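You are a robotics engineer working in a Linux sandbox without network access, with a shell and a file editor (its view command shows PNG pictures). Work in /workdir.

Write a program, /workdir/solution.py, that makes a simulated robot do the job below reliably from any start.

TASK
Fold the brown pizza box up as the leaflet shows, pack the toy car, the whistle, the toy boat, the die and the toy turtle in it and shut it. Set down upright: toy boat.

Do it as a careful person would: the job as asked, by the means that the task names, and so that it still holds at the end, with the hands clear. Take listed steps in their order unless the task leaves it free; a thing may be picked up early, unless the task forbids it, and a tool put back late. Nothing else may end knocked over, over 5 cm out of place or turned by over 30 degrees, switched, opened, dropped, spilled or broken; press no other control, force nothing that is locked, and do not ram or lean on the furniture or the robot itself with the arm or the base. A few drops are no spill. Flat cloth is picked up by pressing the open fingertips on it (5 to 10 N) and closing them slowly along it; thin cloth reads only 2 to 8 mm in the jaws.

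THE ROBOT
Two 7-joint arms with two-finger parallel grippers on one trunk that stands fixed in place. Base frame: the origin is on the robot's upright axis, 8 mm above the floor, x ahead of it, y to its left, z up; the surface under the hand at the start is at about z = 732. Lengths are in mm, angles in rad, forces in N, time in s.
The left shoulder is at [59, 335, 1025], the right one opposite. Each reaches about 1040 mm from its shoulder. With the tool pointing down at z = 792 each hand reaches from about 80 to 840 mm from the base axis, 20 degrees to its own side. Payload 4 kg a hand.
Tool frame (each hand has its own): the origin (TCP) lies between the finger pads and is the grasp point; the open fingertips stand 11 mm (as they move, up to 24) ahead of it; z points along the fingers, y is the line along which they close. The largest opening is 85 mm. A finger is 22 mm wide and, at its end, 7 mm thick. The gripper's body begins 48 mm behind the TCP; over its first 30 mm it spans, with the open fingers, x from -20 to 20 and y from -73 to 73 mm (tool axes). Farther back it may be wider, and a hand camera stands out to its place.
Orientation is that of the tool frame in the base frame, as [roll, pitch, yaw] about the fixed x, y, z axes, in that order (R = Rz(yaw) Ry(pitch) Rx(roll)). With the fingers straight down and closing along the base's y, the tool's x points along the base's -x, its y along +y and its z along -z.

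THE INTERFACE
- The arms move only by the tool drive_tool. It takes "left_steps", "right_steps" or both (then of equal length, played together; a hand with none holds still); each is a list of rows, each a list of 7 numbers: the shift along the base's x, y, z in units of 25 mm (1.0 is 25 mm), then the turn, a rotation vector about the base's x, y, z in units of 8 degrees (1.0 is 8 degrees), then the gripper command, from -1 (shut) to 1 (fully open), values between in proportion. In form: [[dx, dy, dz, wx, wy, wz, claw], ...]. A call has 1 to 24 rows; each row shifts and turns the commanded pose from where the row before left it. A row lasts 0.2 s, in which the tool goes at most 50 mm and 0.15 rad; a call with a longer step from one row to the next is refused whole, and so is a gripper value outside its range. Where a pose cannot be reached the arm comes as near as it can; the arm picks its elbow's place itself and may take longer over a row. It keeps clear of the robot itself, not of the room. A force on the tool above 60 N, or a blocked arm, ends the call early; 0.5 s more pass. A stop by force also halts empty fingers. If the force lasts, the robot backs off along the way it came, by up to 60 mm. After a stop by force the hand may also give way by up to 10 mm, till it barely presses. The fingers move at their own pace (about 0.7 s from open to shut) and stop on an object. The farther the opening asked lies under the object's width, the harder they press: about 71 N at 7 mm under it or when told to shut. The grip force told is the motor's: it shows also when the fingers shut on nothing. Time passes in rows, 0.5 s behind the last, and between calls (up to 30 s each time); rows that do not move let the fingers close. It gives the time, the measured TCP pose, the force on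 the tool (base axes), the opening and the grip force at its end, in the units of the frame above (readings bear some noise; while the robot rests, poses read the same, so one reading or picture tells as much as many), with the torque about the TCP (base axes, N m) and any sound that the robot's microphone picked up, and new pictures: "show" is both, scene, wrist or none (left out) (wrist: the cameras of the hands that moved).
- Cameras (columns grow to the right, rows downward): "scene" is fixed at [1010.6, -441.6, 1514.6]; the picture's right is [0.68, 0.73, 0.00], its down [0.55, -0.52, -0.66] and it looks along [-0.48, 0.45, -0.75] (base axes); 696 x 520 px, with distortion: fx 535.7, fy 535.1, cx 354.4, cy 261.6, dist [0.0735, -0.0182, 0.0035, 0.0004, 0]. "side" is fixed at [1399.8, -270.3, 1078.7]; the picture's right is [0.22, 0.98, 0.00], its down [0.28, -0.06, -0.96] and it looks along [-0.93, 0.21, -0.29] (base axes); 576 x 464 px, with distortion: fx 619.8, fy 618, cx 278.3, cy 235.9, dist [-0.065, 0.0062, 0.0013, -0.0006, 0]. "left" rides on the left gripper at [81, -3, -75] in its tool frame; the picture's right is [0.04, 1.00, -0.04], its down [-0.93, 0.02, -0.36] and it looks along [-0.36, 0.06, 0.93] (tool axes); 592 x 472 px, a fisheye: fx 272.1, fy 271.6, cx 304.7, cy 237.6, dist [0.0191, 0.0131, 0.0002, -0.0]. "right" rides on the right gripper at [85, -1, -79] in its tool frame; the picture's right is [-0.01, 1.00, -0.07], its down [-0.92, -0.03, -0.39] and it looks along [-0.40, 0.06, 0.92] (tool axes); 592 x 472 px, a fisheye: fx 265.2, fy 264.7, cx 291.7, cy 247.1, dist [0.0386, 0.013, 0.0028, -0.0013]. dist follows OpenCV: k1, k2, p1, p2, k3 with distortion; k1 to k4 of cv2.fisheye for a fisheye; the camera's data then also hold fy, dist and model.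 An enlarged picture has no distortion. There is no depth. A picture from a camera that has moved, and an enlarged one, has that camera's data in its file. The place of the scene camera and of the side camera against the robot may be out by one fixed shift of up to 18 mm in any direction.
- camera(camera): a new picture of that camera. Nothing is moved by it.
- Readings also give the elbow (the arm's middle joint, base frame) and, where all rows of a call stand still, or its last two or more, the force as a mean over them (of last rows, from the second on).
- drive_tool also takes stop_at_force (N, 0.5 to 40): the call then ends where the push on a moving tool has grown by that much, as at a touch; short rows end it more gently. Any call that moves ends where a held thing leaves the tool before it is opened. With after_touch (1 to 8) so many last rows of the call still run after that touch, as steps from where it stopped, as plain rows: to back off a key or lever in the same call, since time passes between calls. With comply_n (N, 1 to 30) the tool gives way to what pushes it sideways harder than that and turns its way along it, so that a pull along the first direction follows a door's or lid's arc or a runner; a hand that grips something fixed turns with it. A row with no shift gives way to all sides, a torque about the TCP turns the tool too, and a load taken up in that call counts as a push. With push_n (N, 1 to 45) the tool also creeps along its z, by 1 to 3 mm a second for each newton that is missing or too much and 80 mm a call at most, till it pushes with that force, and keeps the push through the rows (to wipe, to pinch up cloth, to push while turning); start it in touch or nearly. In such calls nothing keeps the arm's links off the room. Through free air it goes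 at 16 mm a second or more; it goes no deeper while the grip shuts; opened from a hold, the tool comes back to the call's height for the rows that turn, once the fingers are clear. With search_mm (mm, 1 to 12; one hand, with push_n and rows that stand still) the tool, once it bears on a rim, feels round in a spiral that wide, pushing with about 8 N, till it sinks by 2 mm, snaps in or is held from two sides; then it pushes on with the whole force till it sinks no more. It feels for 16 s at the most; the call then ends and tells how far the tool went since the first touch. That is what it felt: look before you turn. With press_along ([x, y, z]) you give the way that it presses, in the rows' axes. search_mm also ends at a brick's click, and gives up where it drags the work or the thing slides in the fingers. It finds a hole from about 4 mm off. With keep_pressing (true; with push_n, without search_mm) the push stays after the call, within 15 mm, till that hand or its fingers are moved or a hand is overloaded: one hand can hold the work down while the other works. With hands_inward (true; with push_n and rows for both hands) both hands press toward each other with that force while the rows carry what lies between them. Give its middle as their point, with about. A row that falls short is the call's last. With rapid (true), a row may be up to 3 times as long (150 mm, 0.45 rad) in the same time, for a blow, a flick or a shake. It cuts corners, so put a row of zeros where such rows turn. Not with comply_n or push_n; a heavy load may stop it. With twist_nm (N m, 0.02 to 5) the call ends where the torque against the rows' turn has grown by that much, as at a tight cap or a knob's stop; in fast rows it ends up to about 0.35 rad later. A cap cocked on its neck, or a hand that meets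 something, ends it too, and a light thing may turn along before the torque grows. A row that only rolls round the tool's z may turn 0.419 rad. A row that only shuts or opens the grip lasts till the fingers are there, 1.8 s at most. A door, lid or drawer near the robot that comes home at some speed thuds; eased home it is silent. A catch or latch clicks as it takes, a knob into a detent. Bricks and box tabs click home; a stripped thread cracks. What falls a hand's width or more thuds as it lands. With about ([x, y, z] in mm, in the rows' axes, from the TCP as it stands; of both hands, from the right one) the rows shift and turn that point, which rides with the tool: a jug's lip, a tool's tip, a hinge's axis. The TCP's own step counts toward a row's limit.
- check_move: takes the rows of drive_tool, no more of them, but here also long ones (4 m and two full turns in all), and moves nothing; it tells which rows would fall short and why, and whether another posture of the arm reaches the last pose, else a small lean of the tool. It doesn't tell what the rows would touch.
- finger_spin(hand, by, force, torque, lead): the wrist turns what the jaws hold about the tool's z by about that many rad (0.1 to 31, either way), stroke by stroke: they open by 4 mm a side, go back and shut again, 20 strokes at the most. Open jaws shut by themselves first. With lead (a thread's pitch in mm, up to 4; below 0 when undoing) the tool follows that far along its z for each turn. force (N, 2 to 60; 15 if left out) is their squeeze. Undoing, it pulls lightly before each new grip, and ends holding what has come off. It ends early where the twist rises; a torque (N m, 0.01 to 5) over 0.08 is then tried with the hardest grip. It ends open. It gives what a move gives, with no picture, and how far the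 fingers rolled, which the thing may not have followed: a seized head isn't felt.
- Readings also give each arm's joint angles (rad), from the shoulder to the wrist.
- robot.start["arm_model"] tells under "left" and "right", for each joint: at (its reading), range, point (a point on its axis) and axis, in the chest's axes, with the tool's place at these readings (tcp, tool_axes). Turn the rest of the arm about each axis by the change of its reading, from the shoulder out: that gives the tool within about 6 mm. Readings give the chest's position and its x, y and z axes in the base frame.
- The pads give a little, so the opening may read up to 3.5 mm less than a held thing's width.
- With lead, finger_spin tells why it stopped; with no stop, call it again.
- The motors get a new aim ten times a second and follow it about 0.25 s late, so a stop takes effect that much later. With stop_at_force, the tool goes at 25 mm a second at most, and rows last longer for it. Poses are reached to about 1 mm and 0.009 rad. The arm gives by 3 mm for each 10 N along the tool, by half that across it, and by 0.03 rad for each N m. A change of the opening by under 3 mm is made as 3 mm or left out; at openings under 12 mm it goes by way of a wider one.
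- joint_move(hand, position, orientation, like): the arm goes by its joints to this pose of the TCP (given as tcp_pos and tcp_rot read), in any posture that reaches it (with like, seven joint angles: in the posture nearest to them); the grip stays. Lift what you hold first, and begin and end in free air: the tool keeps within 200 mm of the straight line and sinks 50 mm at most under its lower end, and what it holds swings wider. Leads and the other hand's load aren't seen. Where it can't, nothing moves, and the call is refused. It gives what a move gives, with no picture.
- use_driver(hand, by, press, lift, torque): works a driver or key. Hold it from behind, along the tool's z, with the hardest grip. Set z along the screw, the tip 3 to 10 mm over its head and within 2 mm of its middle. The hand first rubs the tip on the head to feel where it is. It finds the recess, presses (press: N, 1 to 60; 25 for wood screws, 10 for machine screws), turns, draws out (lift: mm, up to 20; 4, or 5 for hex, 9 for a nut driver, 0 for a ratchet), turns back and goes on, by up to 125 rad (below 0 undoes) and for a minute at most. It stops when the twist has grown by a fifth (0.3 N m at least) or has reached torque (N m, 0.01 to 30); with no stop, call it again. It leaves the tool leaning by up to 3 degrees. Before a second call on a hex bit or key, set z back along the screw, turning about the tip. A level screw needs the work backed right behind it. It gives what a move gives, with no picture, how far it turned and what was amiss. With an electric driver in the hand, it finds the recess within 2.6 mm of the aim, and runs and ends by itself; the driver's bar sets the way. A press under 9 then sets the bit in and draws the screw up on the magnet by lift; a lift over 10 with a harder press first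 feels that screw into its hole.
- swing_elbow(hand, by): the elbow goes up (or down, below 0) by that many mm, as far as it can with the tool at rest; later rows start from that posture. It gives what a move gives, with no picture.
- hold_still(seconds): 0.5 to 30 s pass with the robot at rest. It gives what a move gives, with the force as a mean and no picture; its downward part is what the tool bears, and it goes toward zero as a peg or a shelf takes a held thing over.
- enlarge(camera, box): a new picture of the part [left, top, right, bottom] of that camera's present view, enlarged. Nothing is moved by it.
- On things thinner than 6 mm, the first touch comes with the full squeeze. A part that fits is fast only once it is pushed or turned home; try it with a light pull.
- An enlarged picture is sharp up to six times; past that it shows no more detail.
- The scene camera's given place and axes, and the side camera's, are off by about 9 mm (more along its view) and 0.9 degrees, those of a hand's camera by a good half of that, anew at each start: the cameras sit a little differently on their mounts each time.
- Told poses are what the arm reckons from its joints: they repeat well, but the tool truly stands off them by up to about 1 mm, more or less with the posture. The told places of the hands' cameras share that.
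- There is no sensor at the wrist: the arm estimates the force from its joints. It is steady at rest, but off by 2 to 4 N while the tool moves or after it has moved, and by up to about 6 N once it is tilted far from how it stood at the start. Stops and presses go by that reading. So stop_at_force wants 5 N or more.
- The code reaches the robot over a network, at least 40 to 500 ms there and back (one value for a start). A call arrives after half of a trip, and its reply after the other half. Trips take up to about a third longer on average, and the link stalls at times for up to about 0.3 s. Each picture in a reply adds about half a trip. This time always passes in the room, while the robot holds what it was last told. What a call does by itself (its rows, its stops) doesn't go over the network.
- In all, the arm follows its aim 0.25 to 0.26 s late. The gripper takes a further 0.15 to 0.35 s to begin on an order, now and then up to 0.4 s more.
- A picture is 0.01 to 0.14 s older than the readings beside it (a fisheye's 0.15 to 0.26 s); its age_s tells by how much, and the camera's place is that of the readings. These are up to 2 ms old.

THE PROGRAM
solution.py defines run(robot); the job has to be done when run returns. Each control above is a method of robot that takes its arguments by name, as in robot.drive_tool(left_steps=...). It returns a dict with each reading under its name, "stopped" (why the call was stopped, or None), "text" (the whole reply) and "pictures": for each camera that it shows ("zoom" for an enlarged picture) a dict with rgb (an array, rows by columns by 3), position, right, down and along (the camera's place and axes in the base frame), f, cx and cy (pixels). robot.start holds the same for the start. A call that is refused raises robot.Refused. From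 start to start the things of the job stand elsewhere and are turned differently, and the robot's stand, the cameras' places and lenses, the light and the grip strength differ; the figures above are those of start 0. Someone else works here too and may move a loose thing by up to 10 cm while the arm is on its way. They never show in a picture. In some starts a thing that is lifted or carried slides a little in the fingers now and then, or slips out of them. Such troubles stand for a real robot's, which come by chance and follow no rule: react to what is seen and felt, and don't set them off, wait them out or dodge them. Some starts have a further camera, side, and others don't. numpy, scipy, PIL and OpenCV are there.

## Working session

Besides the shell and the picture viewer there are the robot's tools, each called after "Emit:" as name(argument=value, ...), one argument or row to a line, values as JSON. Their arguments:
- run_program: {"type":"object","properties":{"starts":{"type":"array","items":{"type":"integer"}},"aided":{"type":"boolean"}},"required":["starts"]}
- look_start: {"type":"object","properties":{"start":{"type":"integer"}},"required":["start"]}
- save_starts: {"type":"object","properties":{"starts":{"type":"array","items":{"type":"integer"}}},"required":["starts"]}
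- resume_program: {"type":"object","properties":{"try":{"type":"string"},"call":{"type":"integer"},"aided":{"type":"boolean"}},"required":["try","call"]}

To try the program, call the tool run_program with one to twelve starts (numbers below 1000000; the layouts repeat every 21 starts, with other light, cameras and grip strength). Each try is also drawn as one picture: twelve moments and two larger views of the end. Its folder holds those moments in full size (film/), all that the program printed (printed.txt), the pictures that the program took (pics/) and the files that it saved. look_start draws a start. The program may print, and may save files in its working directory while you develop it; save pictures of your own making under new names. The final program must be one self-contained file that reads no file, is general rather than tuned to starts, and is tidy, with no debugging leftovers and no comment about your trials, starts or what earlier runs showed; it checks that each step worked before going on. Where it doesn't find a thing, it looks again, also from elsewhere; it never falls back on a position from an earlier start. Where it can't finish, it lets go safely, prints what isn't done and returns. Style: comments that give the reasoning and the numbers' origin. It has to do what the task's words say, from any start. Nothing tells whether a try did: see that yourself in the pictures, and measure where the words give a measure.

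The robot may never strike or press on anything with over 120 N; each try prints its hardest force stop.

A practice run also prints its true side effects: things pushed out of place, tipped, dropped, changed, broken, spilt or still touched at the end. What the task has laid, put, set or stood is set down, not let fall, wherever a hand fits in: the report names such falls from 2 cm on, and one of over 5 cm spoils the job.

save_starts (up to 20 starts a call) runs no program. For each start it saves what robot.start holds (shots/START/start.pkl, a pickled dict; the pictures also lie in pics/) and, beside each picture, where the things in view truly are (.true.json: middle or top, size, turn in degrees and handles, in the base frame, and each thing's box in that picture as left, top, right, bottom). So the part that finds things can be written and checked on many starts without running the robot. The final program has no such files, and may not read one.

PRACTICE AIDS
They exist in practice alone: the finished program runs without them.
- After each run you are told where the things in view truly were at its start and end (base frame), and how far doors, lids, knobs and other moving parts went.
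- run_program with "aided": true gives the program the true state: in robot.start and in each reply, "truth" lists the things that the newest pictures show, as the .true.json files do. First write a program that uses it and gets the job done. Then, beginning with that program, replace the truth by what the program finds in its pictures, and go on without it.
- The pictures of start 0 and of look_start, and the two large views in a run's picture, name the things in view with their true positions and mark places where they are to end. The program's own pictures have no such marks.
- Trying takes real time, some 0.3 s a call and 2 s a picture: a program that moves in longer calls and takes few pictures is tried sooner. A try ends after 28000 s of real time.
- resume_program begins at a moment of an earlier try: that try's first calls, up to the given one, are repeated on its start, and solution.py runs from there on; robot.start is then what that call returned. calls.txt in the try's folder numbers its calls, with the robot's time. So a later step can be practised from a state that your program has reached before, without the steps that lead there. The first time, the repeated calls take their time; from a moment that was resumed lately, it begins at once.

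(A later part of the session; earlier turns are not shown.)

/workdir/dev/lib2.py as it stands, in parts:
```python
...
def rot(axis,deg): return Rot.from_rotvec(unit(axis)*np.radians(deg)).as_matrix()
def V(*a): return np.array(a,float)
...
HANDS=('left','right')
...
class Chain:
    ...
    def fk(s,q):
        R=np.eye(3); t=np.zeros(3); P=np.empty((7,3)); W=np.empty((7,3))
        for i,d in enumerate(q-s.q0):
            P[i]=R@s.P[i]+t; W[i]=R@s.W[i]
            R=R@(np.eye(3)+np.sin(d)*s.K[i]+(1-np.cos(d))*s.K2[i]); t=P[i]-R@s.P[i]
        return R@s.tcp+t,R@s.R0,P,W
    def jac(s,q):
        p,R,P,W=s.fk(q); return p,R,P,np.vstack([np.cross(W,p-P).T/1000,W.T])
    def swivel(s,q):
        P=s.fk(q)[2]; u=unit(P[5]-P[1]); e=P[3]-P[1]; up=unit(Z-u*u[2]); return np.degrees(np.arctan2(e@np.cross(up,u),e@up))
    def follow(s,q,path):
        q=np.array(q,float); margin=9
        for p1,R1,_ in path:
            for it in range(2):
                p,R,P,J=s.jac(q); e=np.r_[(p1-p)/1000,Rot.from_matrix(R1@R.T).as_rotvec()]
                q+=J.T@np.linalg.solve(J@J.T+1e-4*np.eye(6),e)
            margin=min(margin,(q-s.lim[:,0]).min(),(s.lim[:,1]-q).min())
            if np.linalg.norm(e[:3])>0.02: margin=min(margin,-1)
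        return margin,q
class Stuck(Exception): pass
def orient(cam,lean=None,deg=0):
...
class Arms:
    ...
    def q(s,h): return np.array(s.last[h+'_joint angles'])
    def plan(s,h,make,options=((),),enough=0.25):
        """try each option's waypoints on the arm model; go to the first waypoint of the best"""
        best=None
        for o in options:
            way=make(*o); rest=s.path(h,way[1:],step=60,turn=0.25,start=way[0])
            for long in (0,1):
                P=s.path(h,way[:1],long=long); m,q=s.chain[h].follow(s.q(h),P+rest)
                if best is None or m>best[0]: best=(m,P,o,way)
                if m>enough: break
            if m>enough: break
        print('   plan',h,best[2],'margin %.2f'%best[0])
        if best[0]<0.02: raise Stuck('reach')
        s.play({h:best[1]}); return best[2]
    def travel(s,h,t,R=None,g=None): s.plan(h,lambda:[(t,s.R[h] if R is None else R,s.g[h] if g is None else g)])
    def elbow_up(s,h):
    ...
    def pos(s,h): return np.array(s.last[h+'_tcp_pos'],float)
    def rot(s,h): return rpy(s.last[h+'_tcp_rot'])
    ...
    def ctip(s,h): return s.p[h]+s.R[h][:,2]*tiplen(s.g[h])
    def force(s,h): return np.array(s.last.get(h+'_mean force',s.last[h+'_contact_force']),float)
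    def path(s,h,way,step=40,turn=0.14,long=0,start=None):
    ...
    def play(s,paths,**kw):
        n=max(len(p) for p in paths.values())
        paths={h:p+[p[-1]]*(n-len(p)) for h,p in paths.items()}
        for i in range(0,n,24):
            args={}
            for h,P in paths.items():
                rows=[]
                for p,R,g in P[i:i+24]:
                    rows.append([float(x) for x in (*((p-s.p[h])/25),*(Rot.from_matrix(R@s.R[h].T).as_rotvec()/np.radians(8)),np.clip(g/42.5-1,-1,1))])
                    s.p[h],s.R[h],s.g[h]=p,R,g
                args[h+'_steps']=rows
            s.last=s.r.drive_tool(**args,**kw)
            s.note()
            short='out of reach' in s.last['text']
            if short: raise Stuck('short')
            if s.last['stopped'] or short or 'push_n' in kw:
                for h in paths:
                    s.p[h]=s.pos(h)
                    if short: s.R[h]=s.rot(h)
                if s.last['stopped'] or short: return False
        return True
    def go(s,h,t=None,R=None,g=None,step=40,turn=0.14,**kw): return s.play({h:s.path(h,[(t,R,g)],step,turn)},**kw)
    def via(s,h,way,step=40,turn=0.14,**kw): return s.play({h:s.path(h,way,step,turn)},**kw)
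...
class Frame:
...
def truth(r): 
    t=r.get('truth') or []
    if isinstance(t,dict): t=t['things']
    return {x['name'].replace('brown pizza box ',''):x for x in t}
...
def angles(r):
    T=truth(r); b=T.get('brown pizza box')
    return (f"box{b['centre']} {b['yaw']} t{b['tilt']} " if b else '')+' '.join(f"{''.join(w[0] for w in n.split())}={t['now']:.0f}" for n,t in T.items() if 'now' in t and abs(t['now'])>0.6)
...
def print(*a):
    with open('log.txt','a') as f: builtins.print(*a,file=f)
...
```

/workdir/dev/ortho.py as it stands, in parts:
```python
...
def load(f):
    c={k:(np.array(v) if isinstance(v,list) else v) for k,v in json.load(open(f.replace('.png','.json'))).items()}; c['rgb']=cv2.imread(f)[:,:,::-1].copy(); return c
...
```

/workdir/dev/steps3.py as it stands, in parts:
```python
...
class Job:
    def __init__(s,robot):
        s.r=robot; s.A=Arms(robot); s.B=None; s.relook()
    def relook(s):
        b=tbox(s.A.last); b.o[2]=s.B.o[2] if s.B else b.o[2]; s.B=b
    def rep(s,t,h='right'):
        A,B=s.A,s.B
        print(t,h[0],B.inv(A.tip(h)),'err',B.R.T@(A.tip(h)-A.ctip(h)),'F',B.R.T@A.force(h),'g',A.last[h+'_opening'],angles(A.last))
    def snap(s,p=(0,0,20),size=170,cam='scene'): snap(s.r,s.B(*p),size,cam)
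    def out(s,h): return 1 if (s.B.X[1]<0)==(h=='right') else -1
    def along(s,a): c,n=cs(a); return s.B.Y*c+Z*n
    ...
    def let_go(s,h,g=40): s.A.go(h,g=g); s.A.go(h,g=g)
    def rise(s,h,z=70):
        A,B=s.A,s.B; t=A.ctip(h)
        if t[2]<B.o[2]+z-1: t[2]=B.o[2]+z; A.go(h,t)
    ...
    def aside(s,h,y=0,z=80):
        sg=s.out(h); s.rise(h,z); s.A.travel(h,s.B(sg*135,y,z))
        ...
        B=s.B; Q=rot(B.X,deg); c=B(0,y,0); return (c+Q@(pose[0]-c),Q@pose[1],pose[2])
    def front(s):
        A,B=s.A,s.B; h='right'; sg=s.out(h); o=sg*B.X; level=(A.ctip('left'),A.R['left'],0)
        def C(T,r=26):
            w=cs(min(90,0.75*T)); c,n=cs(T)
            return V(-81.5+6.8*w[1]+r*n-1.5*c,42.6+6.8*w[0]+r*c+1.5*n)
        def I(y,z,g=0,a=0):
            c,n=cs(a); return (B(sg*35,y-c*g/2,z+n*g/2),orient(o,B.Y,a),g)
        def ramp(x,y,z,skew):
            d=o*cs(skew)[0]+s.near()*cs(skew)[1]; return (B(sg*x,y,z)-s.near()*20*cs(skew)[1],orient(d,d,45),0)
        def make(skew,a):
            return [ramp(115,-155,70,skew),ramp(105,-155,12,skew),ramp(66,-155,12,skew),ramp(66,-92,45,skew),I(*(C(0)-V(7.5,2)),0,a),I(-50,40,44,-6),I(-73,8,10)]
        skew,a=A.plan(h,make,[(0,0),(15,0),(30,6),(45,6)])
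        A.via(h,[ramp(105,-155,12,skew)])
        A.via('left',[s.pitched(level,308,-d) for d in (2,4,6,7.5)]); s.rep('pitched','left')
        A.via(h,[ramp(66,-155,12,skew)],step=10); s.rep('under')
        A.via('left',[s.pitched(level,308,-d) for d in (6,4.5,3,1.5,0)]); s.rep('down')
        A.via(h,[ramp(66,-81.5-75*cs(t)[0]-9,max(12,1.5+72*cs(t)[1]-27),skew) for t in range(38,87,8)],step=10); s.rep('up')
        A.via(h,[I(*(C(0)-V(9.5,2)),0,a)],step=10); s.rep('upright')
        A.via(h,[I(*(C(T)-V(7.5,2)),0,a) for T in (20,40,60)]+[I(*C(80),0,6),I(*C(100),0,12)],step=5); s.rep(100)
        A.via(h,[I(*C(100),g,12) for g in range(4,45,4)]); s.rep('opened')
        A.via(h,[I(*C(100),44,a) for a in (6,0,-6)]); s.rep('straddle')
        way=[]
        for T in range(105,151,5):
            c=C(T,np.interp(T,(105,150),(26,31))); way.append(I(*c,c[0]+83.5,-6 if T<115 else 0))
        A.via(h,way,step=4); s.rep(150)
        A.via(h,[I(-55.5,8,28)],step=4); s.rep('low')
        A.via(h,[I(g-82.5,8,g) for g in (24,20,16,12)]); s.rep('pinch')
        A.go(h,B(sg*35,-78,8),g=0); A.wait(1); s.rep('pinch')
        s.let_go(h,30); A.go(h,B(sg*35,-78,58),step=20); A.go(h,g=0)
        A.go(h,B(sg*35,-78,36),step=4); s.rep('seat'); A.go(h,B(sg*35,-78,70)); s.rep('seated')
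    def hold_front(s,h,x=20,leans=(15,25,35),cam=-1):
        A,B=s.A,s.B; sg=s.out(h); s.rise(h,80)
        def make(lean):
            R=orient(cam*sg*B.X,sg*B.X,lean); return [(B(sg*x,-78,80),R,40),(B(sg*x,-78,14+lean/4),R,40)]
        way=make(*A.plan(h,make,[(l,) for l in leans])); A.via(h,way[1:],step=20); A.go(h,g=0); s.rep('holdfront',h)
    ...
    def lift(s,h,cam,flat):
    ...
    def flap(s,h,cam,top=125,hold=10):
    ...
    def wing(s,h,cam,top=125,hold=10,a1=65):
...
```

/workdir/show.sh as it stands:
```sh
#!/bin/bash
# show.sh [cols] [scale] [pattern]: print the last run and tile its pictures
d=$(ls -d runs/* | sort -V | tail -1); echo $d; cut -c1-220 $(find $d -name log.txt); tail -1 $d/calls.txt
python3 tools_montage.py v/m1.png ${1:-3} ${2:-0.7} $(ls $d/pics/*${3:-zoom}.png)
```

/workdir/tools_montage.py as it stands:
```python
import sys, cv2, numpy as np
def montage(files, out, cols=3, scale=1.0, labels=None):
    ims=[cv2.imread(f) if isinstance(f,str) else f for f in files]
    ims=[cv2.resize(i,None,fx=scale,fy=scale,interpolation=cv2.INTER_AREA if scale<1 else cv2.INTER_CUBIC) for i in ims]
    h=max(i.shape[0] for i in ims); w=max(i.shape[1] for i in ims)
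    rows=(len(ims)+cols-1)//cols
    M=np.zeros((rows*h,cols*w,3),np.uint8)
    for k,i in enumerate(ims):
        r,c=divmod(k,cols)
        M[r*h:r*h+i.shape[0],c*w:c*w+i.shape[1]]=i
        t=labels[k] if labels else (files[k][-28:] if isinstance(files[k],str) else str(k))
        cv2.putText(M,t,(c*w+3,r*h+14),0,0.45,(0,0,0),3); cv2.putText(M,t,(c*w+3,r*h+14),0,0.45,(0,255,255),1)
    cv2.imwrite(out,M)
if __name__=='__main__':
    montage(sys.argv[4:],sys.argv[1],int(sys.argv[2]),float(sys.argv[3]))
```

View /workdir/v/m1.png

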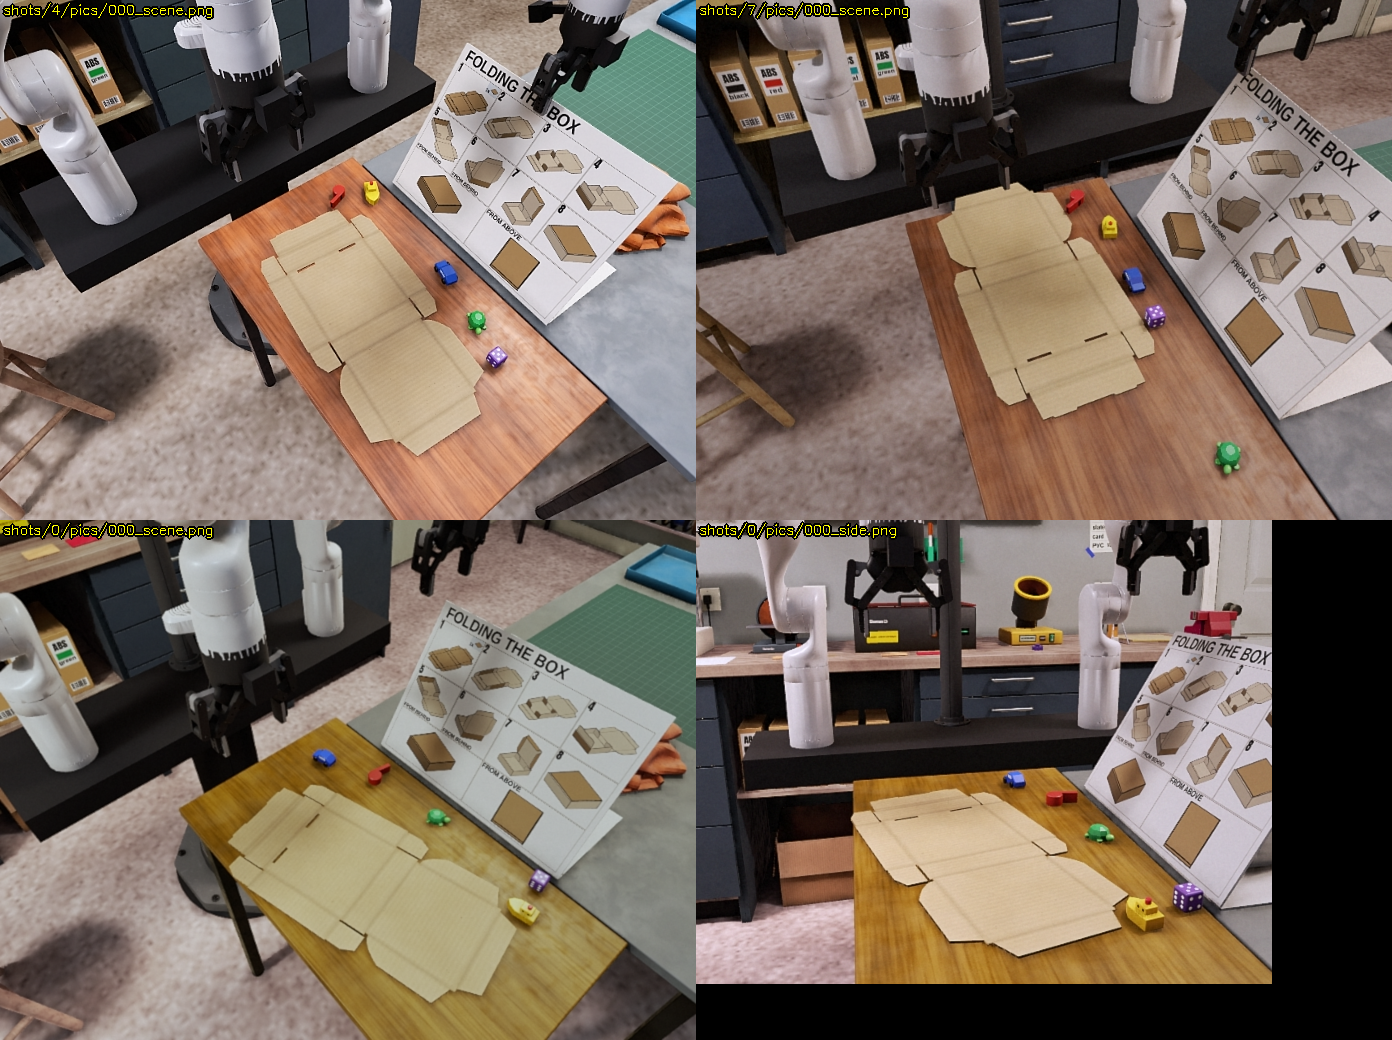

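```bash
cd /workdir && python3 tools_montage.py v/m1.png 2 1.0 runs/020_start4/film/07_180s.png runs/020_start4/film/08_212s.png runs/020_start4/film/10_295s.png runs/020_start4/film/11_334s.png; cat runs/020_start4/printed.txt | cut -c1-400 | head -30; python3 -c "
import json
for t in json.load(open('shots/4/pics/000_scene.true.json'))['things'] if isinstance(json.load(open('shots/4/pics/000_scene.true.json')),dict) else json.load(open('shots/4/pics/000_scene.true.json')):
    if 'pizza box ' not in t['name']: print(t)
"; cut -c1-200 runs/020_start4/log.txt | tail -22
```

```text
{'name': 'brown pizza box', 'centre': [497.0, -71.0, 739.0], 'size': [163.0, 163.0, 3.0], 'yaw': -97.0, 'tilt': 0, 'foot_top_z': [737.0, 740.0], 'box': [286, 237, 409, 343]}
{'name': 'toy car', 'centre': [589.0, 90.0, 748.0], 'size': [49.0, 29.0, 21.0], 'yaw': 165.0, 'tilt': 0, 'foot_top_z': [737.0, 758.0], 'box': [434, 260, 458, 286]}
{'name': 'whistle', 'centre': [313.0, 39.0, 746.0], 'size': [50.0, 25.0, 18.0], 'yaw': -73.0, 'tilt': 0, 'foot_top_z': [737.0, 756.0], 'box': [330, 185, 345, 209]}
{'name': 'toy boat', 'centre': [353.0, 104.0, 752.0], 'size': [54.0, 28.0, 30.0], 'yaw': -30.0, 'tilt': 0, 'foot_top_z': [737.0, 767.0], 'box': [364, 181, 379, 205]}
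{'name': 'die', 'centre': [763.0, 38.0, 749.0], 'size': [24.0, 24.0, 24.0], 'yaw': 178.0, 'tilt': 0, 'foot_top_z': [737.0, 761.0], 'box': [486, 346, 508, 368]}
{'name': 'toy turtle', 'centre': [698.0, 61.0, 747.0], 'size': [45.0, 30.0, 20.0], 'yaw': -39.0, 'tilt': 0, 'foot_top_z': [737.0, 758.0], 'box': [466, 310, 487, 335]}
{'name': 'box leaflet', 'centre': [565.0, 253.0, 870.0], 'size': [420.0, 193.0, 265.0], 'yaw': -1.0, 'tilt': 0, 'foot_top_z': [737.0, 1003.0], 'box': [392, 40, 680, 327]}
{'name': 'folded orange t-shirt', 'centre': [442.0, 486.0, 768.0], 'size': [189.0, 229.0, 21.0], 'yaw': 90.0, 'tilt': 0, 'foot_top_z': [758.0, 779.0]}
{'name': 'folded orange t-shirt', 'centre': [432.0, 482.0, 747.0], 'size': [189.0, 229.0, 21.0], 'yaw': 88.0, 'tilt': 0, 'foot_top_z': [735.0, 760.0]}
{'name': 'orange t-shirt', 'centre': [699.0, 497.0, 759.0], 'corners': [[809.0, 513.0, 752.0], [696.0, 593.0, 754.0], [592.0, 467.0, 748.0], [752.0, 380.0, 742.0]], 'top_z': 802.0, 'own_corners': [[749.0, 520.0, 740.0], [695.0, 491.0, 739.0], [667.0, 560.0, 738.0], [741.0, 382.0, 739.0]], 'lies_open': 0.22, 'neck': [653.0, 463.0, 739.0], 'box': [616, 162, 691, 252]}
flapback r [ 24.8 197.4 159.3] err [-0.2 -1.7 -4.2] F [-0.6 -2.4  0.4] g 0.0 box[523.0, -44.0, 741.0] -94.0 t2 lfe=88 fw=41 wt=28 ls=81 rfe=86 lbe=96 rs=81
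flapfree r [ 39.8 177.1 196. ] err [-0.6 -0.9 -4.2] F [0.1 0.1 0.4] g 50.4 box[523.0, -44.0, 741.0] -94.0 t2 lfe=87 fw=41 wt=28 ls=81 rfe=86 lbe=96 rs=81 rbe=98
   plan right () margin 0.56
under r [ 98.9 148.5  35. ] err [-1.1 -0.4 -3.8] F [0.8 0.9 1.3] g 84.8 box[524.0, -43.0, 741.0] -94.0 t2 lfe=87 fw=41 wt=28 rbe=98 ls=81 rfe=86 bw=-2
up r [99.3 34.5 94.3] err [-0.7 -1.5 -3.6] F [1.3 1.2 0.5] g 84.8 box[524.0, -43.0, 741.0] -94.0 t2 lfe=87 fw=41 wt=28 rs=81 ls=81 rbe=98 rfe=86 lbe=96
winggrip r [ 95.3  79.8 118.9] err [-0.7 -1.7 -4.6] F [-0.6 -0.2  1. ] g 0.0 box[524.0, -43.0, 741.0] -93.0 t2 lfe=87 fw=41 wt=28 ls=81 rfe=86 rbe=98 rs=81 lbe=96
0.0 25.4
wingtop r [ 65.1 118.6 114.1] err [-1.  -0.3 -4.5] F [1.1 1.4 0.6] g 0.0 box[525.0, -42.0, 741.0] -93.0 t2 lfe=86 fw=42 wt=28 ls=81 rfe=86 rbe=98 bw=-2 rs=81
wingback r [ 81.9 135.5 107.8] err [-1.5 -1.3 -3.9] F [ 0.4 -0.8  1.7] g 0.0 box[525.0, -42.0, 741.0] -93.0 t2 lfe=86 fw=42 wt=28 ls=81 rfe=86 rbe=98 rs=81
wingfree r [ 93.8 129.6 150.3] err [-0.6 -1.  -4.6] F [ 1.2  0.4 -0.2] g 30.0 box[525.0, -42.0, 741.0] -93.0 t2 lfe=86 fw=42 wt=28 ls=81 rfe=86 rs=81 lbe=96 rbe=98
   plan right (15,) margin 0.48
holdfront r [ 18.8 -79.2  12.9] err [-1.2 -1.2 -4.9] F [ 0.  -0.2  1.8] g 3.2 box[514.0, -39.0, 739.0] -92.0 t0 rfe=88 fw=39 wt=27 lfe=86 rs=81 ls=81 rbe=98
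   plan left () margin 0.93
   ! the left forearm leant on something, up to 29 N | stopped in row 4 (left hand): the arm was blocked; the commanded pose is now the measured one
under l [-140.2  166.8   47.6] err [-0.1  0.6  0.1] F [ 0.3 -2.5 -1. ] g 85.2 box[514.0, -39.0, 739.0] -92.0 t0 rfe=88 fw=39 wt=27 llw=1 lfe=86 rs=81 lbe=96 ls=81
   ! the left forearm leant on something, up to 12 N
up l [-100.6   37.    97.8] err [-0.6  1.1 -0.2] F [ 0.3 -2.5  0.1] g 85.2 box[513.0, -39.0, 739.0] -92.0 t0 rfe=89 fw=39 wt=27 lfe=86 ls=81 rs=81 lbe=96 rbe=98
winggrip l [-96.6  83.6 123. ] err [-0.6  2.1 -0.5] F [ 2.1 -3.3 -2.3] g 0.0 box[513.0, -39.0, 739.0] -92.0 t0 rfe=89 fw=39 wt=27 lfe=86 rs=81 lbe=96 ls=81 rbe=98
0.0 25.8
wingtop l [-68.3 119.  118.7] err [-2.2  0.1  0.1] F [-2.4 -0.7 -3.5] g 0.0 box[513.0, -39.0, 739.0] -92.0 t0 rfe=90 fw=39 wt=27 lfe=86 rs=81 lbe=96 ls=81
wingback l [-83.9 137.9 111. ] err [-0.4  1.1 -0.7] F [-1.3 -1.3 -1.5] g 0.0 box[512.0, -39.0, 739.0] -92.0 t0 rfe=90 fw=39 wt=27 lfe=86 rs=81 lbe=96 ls=81 llw=1
wingfree l [-96.3 132.  154. ] err [-1.9  1.4 -0.9] F [ 0.4 -1.5 -1.1] g 30.0 box[512.0, -39.0, 739.0] -92.0 t0 rfe=90 fw=39 wt=27 lfe=86 rs=81 ls=81 rbe=98 lbe=96
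```

View /workdir/v/m1.png

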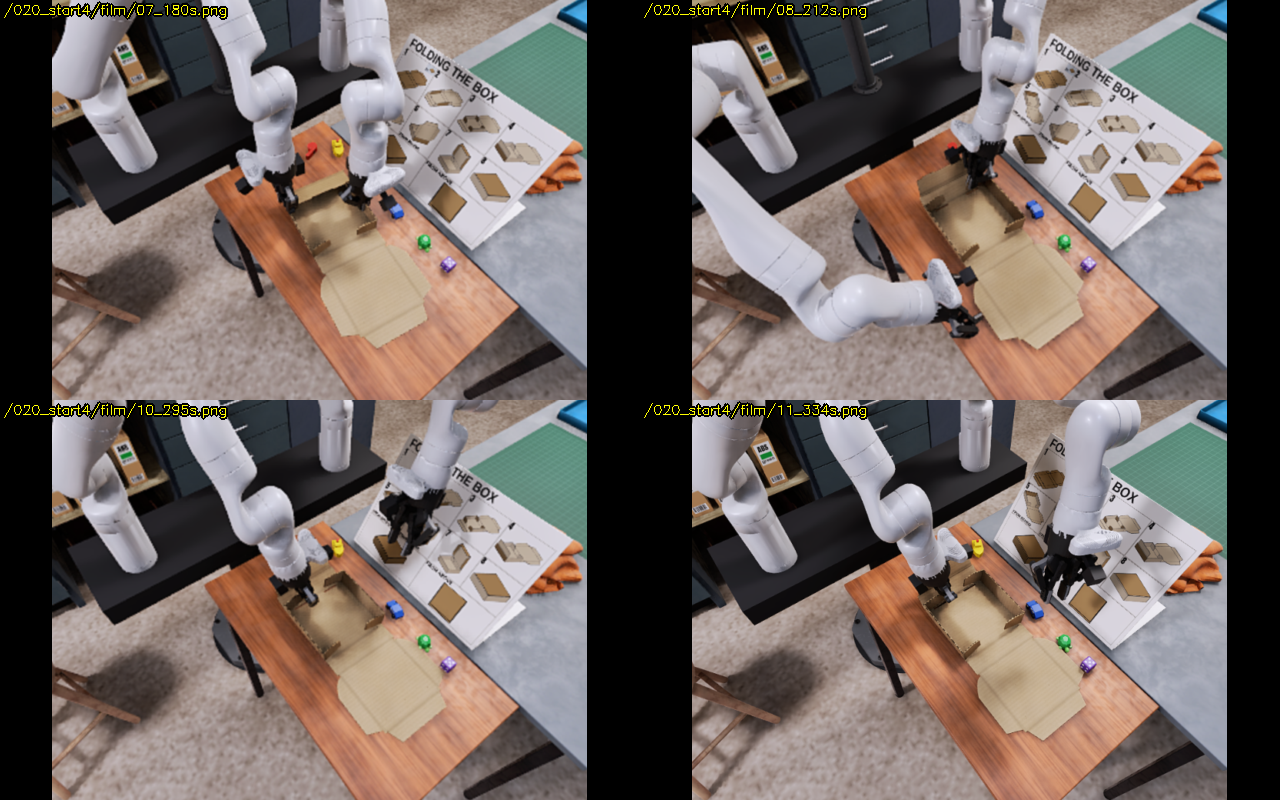

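```bash
cd /workdir && python3 -c "
import json
d=json.load(open('shots/4/pics/000_scene.true.json'))
print(type(d), d.keys() if isinstance(d,dict) else '')
for t in (d['things'] if isinstance(d,dict) else d):
    if 'pizza box ' in t['name']: print(t)
if isinstance(d,dict):
  for k in d:
    if k!='things': print(k,d[k])
" | cut -c1-330; grep -n elbow runs/020_start4/log.txt; head -8 runs/020_start4/calls.txt; sed -n 58,72p runs/020_start4/calls.txt
```

```text
<class 'dict'> dict_keys(['time_s', 'things'])
{'name': 'brown pizza box inside', 'top': [499.0, -72.0, 740.0], 'size': [136.0, 126.0], 'yaw': -97.0}
{'name': 'brown pizza box right front ear', 'centre': [382.0, -160.0, 739.0], 'handles': [[363.0, -154.0, 739.0]], 'moves': 'turns', 'axis': [0.12, 0.99, 0.0], 'pivot': [408.0, -164.0, 739.0], 'now': -0.0, 'shut_open': [90.0, 0.0], 'box': [261, 256, 286, 284]}
{'name': 'brown pizza box right side', 'centre': [485.0, -173.0, 739.0], 'moves': 'turns', 'axis': [-0.99, 0.12, 0.0], 'pivot': [488.0, -152.0, 739.0], 'now': 0.0, 'shut_open': [90.0, 0.0], 'box': [268, 275, 329, 353]}
{'name': 'brown pizza box front wall', 'centre': [396.0, -59.0, 739.0], 'moves': 'turns', 'axis': [0.12, 0.99, 0.0], 'pivot': [416.0, -62.0, 739.0], 'now': -0.0, 'shut_open': [90.0, 0.0], 'box': [277, 223, 362, 274]}
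{'name': 'brown pizza box wall top', 'centre': [372.0, -57.0, 739.0], 'moves': 'turns', 'axis': [0.12, 0.99, 0.0], 'pivot': [376.0, -57.0, 739.0], 'now': 0.0, 'shut_open': [90.0, 0.0], 'box': [277, 222, 350, 257]}
{'name': 'brown pizza box inner wall', 'centre': [349.0, -54.0, 739.0], 'handles': [[337.0, -52.0, 739.0]], 'moves': 'turns', 'axis': [0.12, 0.99, 0.0], 'pivot': [369.0, -56.0, 739.0], 'now': 0.0, 'shut_open': [90.0, 0.0], 'box': [269, 209, 348, 255]}
time_s 0.0
2:elbow [ 0.1  0.2 -0.   1.7  0.   1.2 -0.1] [ 0.1  0.2 -0.   1.7 -0.   1.2 -0.1]
4:elbow [ 0.6  0.4  0.   1.3 -0.   1.5 -0.6] [ 0.6  0.4  0.   1.3 -0.   1.5 -0.6]
1 1.5 s drive_tool
2 6.8 s drive_tool
3 7.8 s joint_move
4 13.2 s drive_tool
5 14.0 s joint_move
6 15.6 s drive_tool
7 18.7 s drive_tool
8 19.6 s drive_tool
58 148.6 s drive_tool
59 150.0 s drive_tool
60 151.2 s drive_tool
61 153.3 s drive_tool
62 154.4 s drive_tool
63 155.8 s drive_tool
64 157.1 s drive_tool
65 158.7 s drive_tool
66 161.8 s drive_tool
67 164.1 s drive_tool
68 167.7 s drive_tool
69 170.4 s drive_tool
70 172.2 s drive_tool
71 175.0 s drive_tool
72 176.1 s drive_tool
```

```bash
cd /workdir && cat dev/lib2.py dev/steps3.py - > solution.py <<'E'
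def run(robot):
    A=Arms(robot); print(robot.start['text'][-600:])
    for h in HANDS:
        print(h,np.round(A.q(h),3).tolist(),A.chain[h].swivel(A.q(h)),A.force(h)); print(A.chain[h].fk(A.q(h))[2])
    robot.camera(camera='scene'); robot.camera(camera='side')
E
```

```text
(no output)
```

Emit:
resume_program(
  try="020_start4",
  call=70,
  aided=true,
)

```text
start 4: the program ran to its end; ended at 172 s after 2 calls; force stops 0; side effects: toy box left side is still touched; toy box inner is still touched; picture: runs/021_start4/film.png
truly, at the start (base frame, mm): brown pizza box middle [497.0, -71.0, 739.0], turned -97.0 degrees; toy car middle [589.0, 90.0, 748.0], turned 165.0 degrees; brown pizza box inside top [499.0, -72.0, 740.0], turned -97.0 degrees; whistle middle [313.0, 39.0, 746.0], turned -73.0 degrees; toy boat middle [353.0, 104.0, 752.0], turned -30.0 degrees; die middle [763.0, 38.0, 749.0], turned 178.0 degrees; toy turtle middle [698.0, 61.0, 747.0], turned -39.0 degrees; box leaflet middle [565.0, 253.0, 870.0], turned -1.0 degrees; folded orange t-shirt middle [442.0, 486.0, 768.0], turned 90.0 degrees; brown pizza box right front ear middle [382.0, -160.0, 739.0], turned to -0.0 degrees (shut 90.0, open 0.0); brown pizza box right side middle [485.0, -173.0, 739.0], turned to 0.0 degrees (shut 90.0, open 0.0); folded orange t-shirt middle [432.0, 482.0, 747.0], turned 88.0 degrees; brown pizza box front wall middle [396.0, -59.0, 739.0], turned to -0.0 degrees (shut 90.0, open 0.0); orange t-shirt middle [699.0, 497.0, 759.0], its own corners (two of the hem, then the upper outer ends) [[749.0, 520.0, 740.0], [695.0, 491.0, 739.0], [667.0, 560.0, 738.0], [741.0, 382.0, 739.0]], the middle of its top edge [653.0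, 463.0, 739.0], 22% lying open; brown pizza box wall top middle [372.0, -57.0, 739.0], turned to 0.0 degrees (shut 90.0, open 0.0); brown pizza box inner wall middle [349.0, -54.0, 739.0], turned to 0.0 degrees (shut 90.0, open 0.0)
truly, at the end (base frame, mm): brown pizza box middle [509.0, -49.0, 745.0], turned -98.0 degrees; toy car middle [589.0, 90.0, 748.0], turned 165.0 degrees; brown pizza box inside top [510.0, -49.0, 747.0], turned -98.0 degrees; whistle middle [313.0, 39.0, 746.0], turned -73.0 degrees; toy boat middle [353.0, 104.0, 752.0], turned -30.0 degrees; die middle [766.0, 80.0, 749.0], turned -180.0 degrees; toy turtle middle [698.0, 80.0, 747.0], turned -31.0 degrees; brown pizza box left side middle [520.0, 32.0, 759.0], turned to 92.4 degrees (shut 90.0, open 0.0); brown pizza box right front ear middle [427.0, -96.0, 775.0], turned to 99.3 degrees (shut 90.0, open 0.0); brown pizza box left back ear middle [592.0, -2.0, 760.0], turned to 96.3 degrees (shut 90.0, open 0.0); brown pizza box wall top middle [432.0, -34.0, 788.0], turned to 49.3 degrees (shut 90.0, open 0.0); brown pizza box front wall middle [428.0, -35.0, 766.0], turned to 90.9 degrees (shut 90.0, open 0.0); brown pizza box inner wall middle [451.0, -36.0, 801.0], turned to 7.9 degrees (shut 90.0, open 0.0); brown pizza box right side middle [496.0, -132.0, 773.0], turned to 78.5 degrees (shut 90.0, open 0.0); brown pizza box left front ear middle [440.0, 18.0, 760.0], turned to 90.6 degrees (shut 90.0, open 0.0); brown pizza box back wall middle [610.0, -64.0, 746.0], turned to 1.2 degrees (shut 90.0, open 0.0)
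truly, parts that move: brown pizza box right front ear turns from 90 (shut) to 0 (open) degrees: -0 at the start, -7 to 162.4 on the way, 99.3 at the end; brown pizza box right side turns from 90 (shut) to 0 (open) degrees: 0 at the start, 0 to 137.7 on the way, 78.5 at the end; brown pizza box front wall turns from 90 (shut) to 0 (open) degrees: -0 at the start, -0 to 91 on the way, 90.9 at the end; brown pizza box wall top turns from 90 (shut) to 0 (open) degrees: 0 at the start, 0 to 49.3 on the way, 49.3 at the end; brown pizza box inner wall turns from 90 (shut) to 0 (open) degrees: 0 at the start, -5.4 to 13 on the way, 7.9 at the end; brown pizza box right back ear turns from 90 (shut) to 0 (open) degrees: 0 at the start, -7 to 169.3 on the way, 98.4 at the end; brown pizza box back wall turns from 90 (shut) to 0 (open) degrees: -0 at the start, -0 to 3.3 on the way, 1.2 at the end; brown pizza box left front ear turns from 90 (shut) to 0 (open) degrees: -0 at the start, -5.6 to 157.8 on the way, 90.6 at the end
```

```bash
cd /workdir && ./show.sh 2 1.2 e
```

```text
runs/021_start4
er_force: 27.8
left_joint angles: [0.571, 0.892, 0.019, 1.389, -0.014, 0.857, -0.431]
left_elbow: [339.0, 158.0, 1289.1]
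right_tcp_pos: [412.2, -112.0, 794.6]
right_tcp_rot: [-3.051, -0.003, -1.743]
right_contact_force: [-11.7, -27.2, 4.1]
right_torque: [0.38, -0.31, -1.12]
right_opening: 55.6
right_gripper_force: 0.1
right_joint angles: [0.979, 0.637, 0.536, 2.032, -0.504, 0.531, -1.852]
right_elbow: [206.0, -124.1, 1361.3]
right joints allow a turn about the tool's z of: [1.745, -6.283]
chest position: [0.1, -0.1, 1024.8]
chest axes: [[1.0, 0.0, 0.0001], [0.0, 1.0, 0.0], [-0.0001, 0.0, 1.0]]
left [0.571, 0.892, 0.019, 1.389, -0.014, 0.857, -0.431] 0.11333849537135124 [11.4 29.5 -2. ]
[[  60.1  329.9  896.4]
 [  63.   334.4 1024.8]
 [ 204.2  251.3 1156.8]
 [ 338.6  157.4 1288.8]
 [ 470.3   69.8 1152.9]
 [ 538.8   27.9 1083.8]
 [ 539.6   28.1  916.4]]
right [0.979, 0.637, 0.536, 2.032, -0.504, 0.531, -1.852] 17.373650266759004 [-11.7 -27.2   4.1]
[[  60.1 -330.1  896.4]
 [  64.5 -333.1 1024.8]
 [ 139.6 -232.8 1193.9]
 [ 206.3 -123.7 1361.2]
 [ 323.5 -110.4 1189.2]
 [ 384.6 -106.1 1102.8]
 [ 399.4 -109.1  936.1]]
72 172.4 s camera
```

View /workdir/v/m1.png

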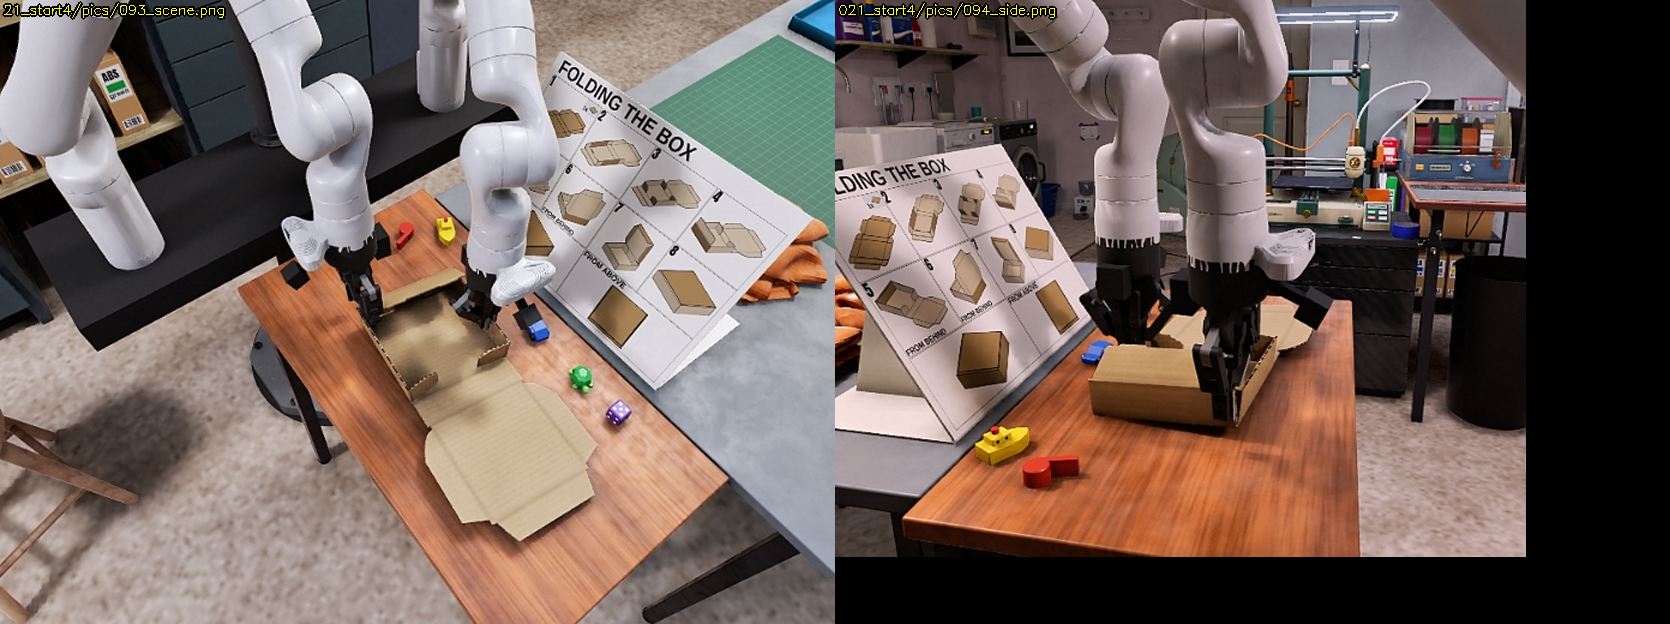

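```bash
cd /workdir
python3 - <<'E'
s=open('dev/lib2.py').read()
a=s.index("    def follow(s,q,path):"); b=s.index("class Stuck")
s=s[:a]+'''    def step(s,q,p1,R1):
        for it in range(2):
            p,R,P,J=s.jac(q); e=np.r_[(p1-p)/1000,Rot.from_matrix(R1@R.T).as_rotvec()]
            q=q+J.T@np.linalg.solve(J@J.T+1e-4*np.eye(6),e)
        return q,(-1 if np.linalg.norm(e[:3])>0.02 else min((q-s.lim[:,0]).min(),(s.lim[:,1]-q).min()))
    def upright(s,q):
        p,R=s.fk(q)[:2]
        for _ in range(60):
            if abs(q[2])<0.02: break
            q=q.copy(); q[2]-=np.clip(q[2],-0.2,0.2); q=s.step(q,p,R)[0]
        return q
    def balls(s,q):
        p,R,P,W=s.fk(q)
        return np.vstack([p+HAND[:,:3]@R.T,ARM[:,:3]@P[[1,3,5]]])
HAND=V((0,40,-55,32),(0,-40,-55,32),(0,0,-95,46),(0,0,-145,48),(0,0,-195,48),(0,0,-250,55),(-50,0,-135,36),(85,0,-85,28),(55,25,-150,28),(55,-25,-150,28))
ARM=V((0,0,1,62),(0,.2,.8,52),(0,.4,.6,48),(0,.6,.4,50),(0,.8,.2,55),(0,1,0,72),(.25,.75,0,60),(.5,.5,0,55))
RADII=np.r_[HAND[:,3],ARM[:,3]]
class Plate:
    def __init__(s,centre,axes,half): s.c,s.ax,s.half=centre,axes,half
    def dist(s,P): return np.linalg.norm(np.maximum(0,abs((P-s.c)@s.ax)-s.half),axis=1)
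def true_leaflet(t): return Plate(np.array(t['centre']),rot(Z,t['yaw'])@rot(X,54),V(210,164,0))
'''+s[b:]
a=s.index("    def plan(s,h,make"); b=s.index("    def travel(")
s=s[:a]+'''    def gaps(s,h,q):
        o='left' if h=='right' else 'right'; mine=s.chain[h].balls(q); other=s.chain[o].balls(s.q(o))
        return (np.linalg.norm(mine[:,None]-other,axis=2)-RADII-RADII[:,None]).min(),(s.leaflet.dist(mine)-RADII).min()
    def rehearse(s,h,q,path):
        worst=V(999,999,999)
        for p,R,_ in path:
            q,m=s.chain[h].step(q,p,R); worst=np.minimum(worst,(m*100,*s.gaps(h,q)))
            if m<0: break
        return worst,q
    def plan(s,h,make,options=((),),enough=20):
        """try each option's waypoints on the arm model; go to the first waypoint of the best"""
        best=None
        for o in options:
            way=make(*o); rest=s.path(h,way[1:],step=60,turn=0.25,start=way[0])
            for long in (0,1):
                P=s.path(h,way[:1],long=long); m,q=s.rehearse(h,s.q(h),P)
                if m[0]>0: m=np.minimum(m,s.rehearse(h,s.chain[h].upright(q),rest)[0])
                if best is None or m.min()>best[0].min()+(5 if long else 0): best=(m,P,o,way)
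                if m.min()>enough: break
            if m.min()>enough: break
        print('   plan',h,best[2],best[0],len(best[1]))
        if best[0].min()<2: raise Stuck('reach')
        s.play({h:best[1]})
        if abs(s.chain[h].swivel(s.q(h)))>5:
            a,t=s.chain[h].swivel(s.q(h)),s.last['clock']; s.last=s.r.swing_elbow(hand=h,by=200)
            print('   swing %.0f -> %.0f in %.1fs'%(a,s.chain[h].swivel(s.q(h)),s.last['clock']-t),s.pos(h)-s.p[h])
        return best[2]
'''+s[b:]
s=s.replace("            if short: raise Stuck('short')\n","            if short or 'leant' in s.last['text'] or (s.last['stopped'] and not kw): raise Stuck('short')\n")
open('dev/lib3.py','w').write(s)
t=open('dev/steps3.py').read()
t=t.replace("s.B=None; s.relook()","s.B=None; s.relook(); s.A.leaflet=true_leaflet(truth(robot.start).get('box leaflet') or truth(robot.camera(camera='scene'))['box leaflet'])")
t=t.replace("""        A.via(h,[I(*(C(0)-V(9.5,2)),0,a)],step=10); s.rep('upright')""","""        s.roll(skew,a)
    def roll(s,skew,a):
        A,B=s.A,s.B; h='right'; sg=s.out(h); C,I,ramp=s.front_poses()
        A.via(h,[ramp(66,-98,74,skew),I(*(C(0)-V(11,2)),0,a)],step=10); s.rep('upright')""")
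t=t.replace("""    def front(s):
        A,B=s.A,s.B; h='right'; sg=s.out(h); o=sg*B.X; level=(A.ctip('left'),A.R['left'],0)
""","""    def front_poses(s):
        A,B=s.A,s.B; h='right'; sg=s.out(h); o=sg*B.X
""")
t=t.replace("""        def make(skew,a):
            return [ramp(115""","""        return C,I,ramp
    def front(s):
        A,B=s.A,s.B; h='right'; sg=s.out(h); o=sg*B.X; level=(A.ctip('left'),A.R['left'],0); C,I,ramp=s.front_poses()
        def make(skew,a):
            return [ramp(115""")
t=t.replace("""angles(A.last))
    def snap""","""angles(A.last))
        if np.linalg.norm(A.force(h)[:2])>18: s.snap(); raise Stuck('force')
    def snap""")
open('dev/steps4.py','w').write(t)
E
cat dev/lib3.py dev/steps4.py - > solution.py <<'E'
def run(robot):
    robot.start.update(truth=robot.camera(camera='scene')['truth'])
    J=Job(robot); A=J.A; A.g['left']=0; J.B=Frame((498,-71,737),-97)
    J.roll(0,0); J.aside('right',-40,110)
    J.let_go('left'); J.rise('left',80); J.relook(); J.hold_front('left'); J.relook()
    J.lift('right',-1,True); J.snap((0,60,120),240); J.flap('right',-1)
    J.lift('right',-1,False); J.wing('right',-1)
    A.go('right',J.B(170,-40,170))
    J.let_go('left'); J.rise('left',90); A.go('left',J.B(-150,-20,150)); J.relook()
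    J.hold_front('right'); J.relook()
    J.lift('left',-1,False); J.wing('left',-1); J.snap((0,60,120),240)
E
```

```text
(no output)
```

Emit:
resume_program(
  try="020_start4",
  call=66,
  aided=true,
)

```text
start 4: the program crashed; ended at 162 s after 2 calls; force stops 0; side effects: toy box left side is still touched; toy box inner is still touched; picture: runs/022_start4/film.png
truly, at the start (base frame, mm): brown pizza box middle [497.0, -71.0, 739.0], turned -97.0 degrees; toy car middle [589.0, 90.0, 748.0], turned 165.0 degrees; brown pizza box inside top [499.0, -72.0, 740.0], turned -97.0 degrees; whistle middle [313.0, 39.0, 746.0], turned -73.0 degrees; toy boat middle [353.0, 104.0, 752.0], turned -30.0 degrees; die middle [763.0, 38.0, 749.0], turned 178.0 degrees; toy turtle middle [698.0, 61.0, 747.0], turned -39.0 degrees; box leaflet middle [565.0, 253.0, 870.0], turned -1.0 degrees; folded orange t-shirt middle [442.0, 486.0, 768.0], turned 90.0 degrees; brown pizza box right front ear middle [382.0, -160.0, 739.0], turned to -0.0 degrees (shut 90.0, open 0.0); brown pizza box right side middle [485.0, -173.0, 739.0], turned to 0.0 degrees (shut 90.0, open 0.0); folded orange t-shirt middle [432.0, 482.0, 747.0], turned 88.0 degrees; brown pizza box front wall middle [396.0, -59.0, 739.0], turned to -0.0 degrees (shut 90.0, open 0.0); orange t-shirt middle [699.0, 497.0, 759.0], its own corners (two of the hem, then the upper outer ends) [[749.0, 520.0, 740.0], [695.0, 491.0, 739.0], [667.0, 560.0, 738.0], [741.0, 382.0, 739.0]], the middle of its top edge [653.0, 463.0, 739.0], 22% lying open; brown pizza box wall top middle [372.0, -57.0, 739.0], turned to 0.0 degrees (shut 90.0, open 0.0); brown pizza box inner wall middle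 [349.0, -54.0, 739.0], turned to 0.0 degrees (shut 90.0, open 0.0)
truly, at the end (base frame, mm): brown pizza box middle [500.0, -71.0, 741.0], turned -96.0 degrees; toy car middle [589.0, 90.0, 748.0], turned 165.0 degrees; brown pizza box inside top [501.0, -71.0, 743.0], turned -96.0 degrees; whistle middle [313.0, 39.0, 746.0], turned -73.0 degrees; toy boat middle [353.0, 104.0, 752.0], turned -30.0 degrees; die middle [763.0, 38.0, 749.0], turned 178.0 degrees; toy turtle middle [698.0, 61.0, 747.0], turned -39.0 degrees; brown pizza box left side middle [509.0, 10.0, 760.0], turned to 91.2 degrees (shut 90.0, open 0.0); brown pizza box right front ear middle [415.0, -123.0, 769.0], turned to 87.5 degrees (shut 90.0, open 0.0); brown pizza box left back ear middle [581.0, -21.0, 759.0], turned to 96.3 degrees (shut 90.0, open 0.0); brown pizza box inner wall middle [414.0, -60.0, 809.0], turned to 2.6 degrees (shut 90.0, open 0.0); brown pizza box wall top middle [414.0, -61.0, 786.0], turned to 4.2 degrees (shut 90.0, open 0.0); brown pizza box front wall middle [416.0, -61.0, 762.0], turned to 82.9 degrees (shut 90.0, open 0.0); brown pizza box left front ear middle [428.0, -7.0, 760.0], turned to 89.6 degrees (shut 90.0, open 0.0); brown pizza box right side middle [491.0, -156.0, 763.0], turned to 76.9 degrees (shut 90.0, open 0.0); brown pizza box back wall middle [601.0, -82.0, 741.0], turned to 0.6 degrees (shut 90.0, open 0.0)
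truly, parts that move: brown pizza box right front ear turns from 90 (shut) to 0 (open) degrees: -0 at the start, -7 to 162.4 on the way, 87.5 at the end; brown pizza box right side turns from 90 (shut) to 0 (open) degrees: 0 at the start, 0 to 137.7 on the way, 76.9 at the end; brown pizza box front wall turns from 90 (shut) to 0 (open) degrees: -0 at the start, -0 to 82.9 on the way, 82.9 at the end; brown pizza box wall top turns from 90 (shut) to 0 (open) degrees: 0 at the start, 0 to 4.9 on the way, 4.2 at the end; brown pizza box inner wall turns from 90 (shut) to 0 (open) degrees: 0 at the start, 0 to 3.3 on the way, 2.6 at the end; brown pizza box right back ear turns from 90 (shut) to 0 (open) degrees: 0 at the start, -7 to 169.3 on the way, 98.4 at the end; brown pizza box back wall turns from 90 (shut) to 0 (open) degrees: -0 at the start, -0 to 1.6 on the way, 0.6 at the end; brown pizza box left front ear turns from 90 (shut) to 0 (open) degrees: -0 at the start, -5.6 to 157.8 on the way, 89.6 at the end
Traceback (most recent call last):
  File "solution.py", line 330, in run
    J=Job(robot); A=J.A; A.g['left']=0; J.B=Frame((498,-71,737),-97)
  File "solution.py", line 188, in __init__
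    s.r=robot; s.A=Arms(robot); s.B=None; s.relook(); s.A.leaflet=true_leaflet(truth(robot.start).get('box leaflet') or truth(robot.camera(camera='scene'))['box leaflet'])
                                                                                                                        ~~~~~~~~~~~~~~~~~~~~~~~~~~~~~~~~~~~^^^^^^^^^^^^^^^
KeyError: 'box leaflet'
```

```bash
cd /workdir && ./show.sh 3 0.7
```

```text
runs/022_start4
68 162.0 s camerals: cannot access 'runs/022_start4/pics/*zoom.png': No such file or directory
Traceback (most recent call last):
  File "/workdir/tools_montage.py", line 15, in <module>
    montage(sys.argv[4:],sys.argv[1],int(sys.argv[2]),float(sys.argv[3]))
    ~~~~~~~^^^^^^^^^^^^^^^^^^^^^^^^^^^^^^^^^^^^^^^^^^^^^^^^^^^^^^^^^^^^^^
  File "/workdir/tools_montage.py", line 5, in montage
    h=max(i.shape[0] for i in ims); w=max(i.shape[1] for i in ims)
ValueError: max() iterable argument is empty
```

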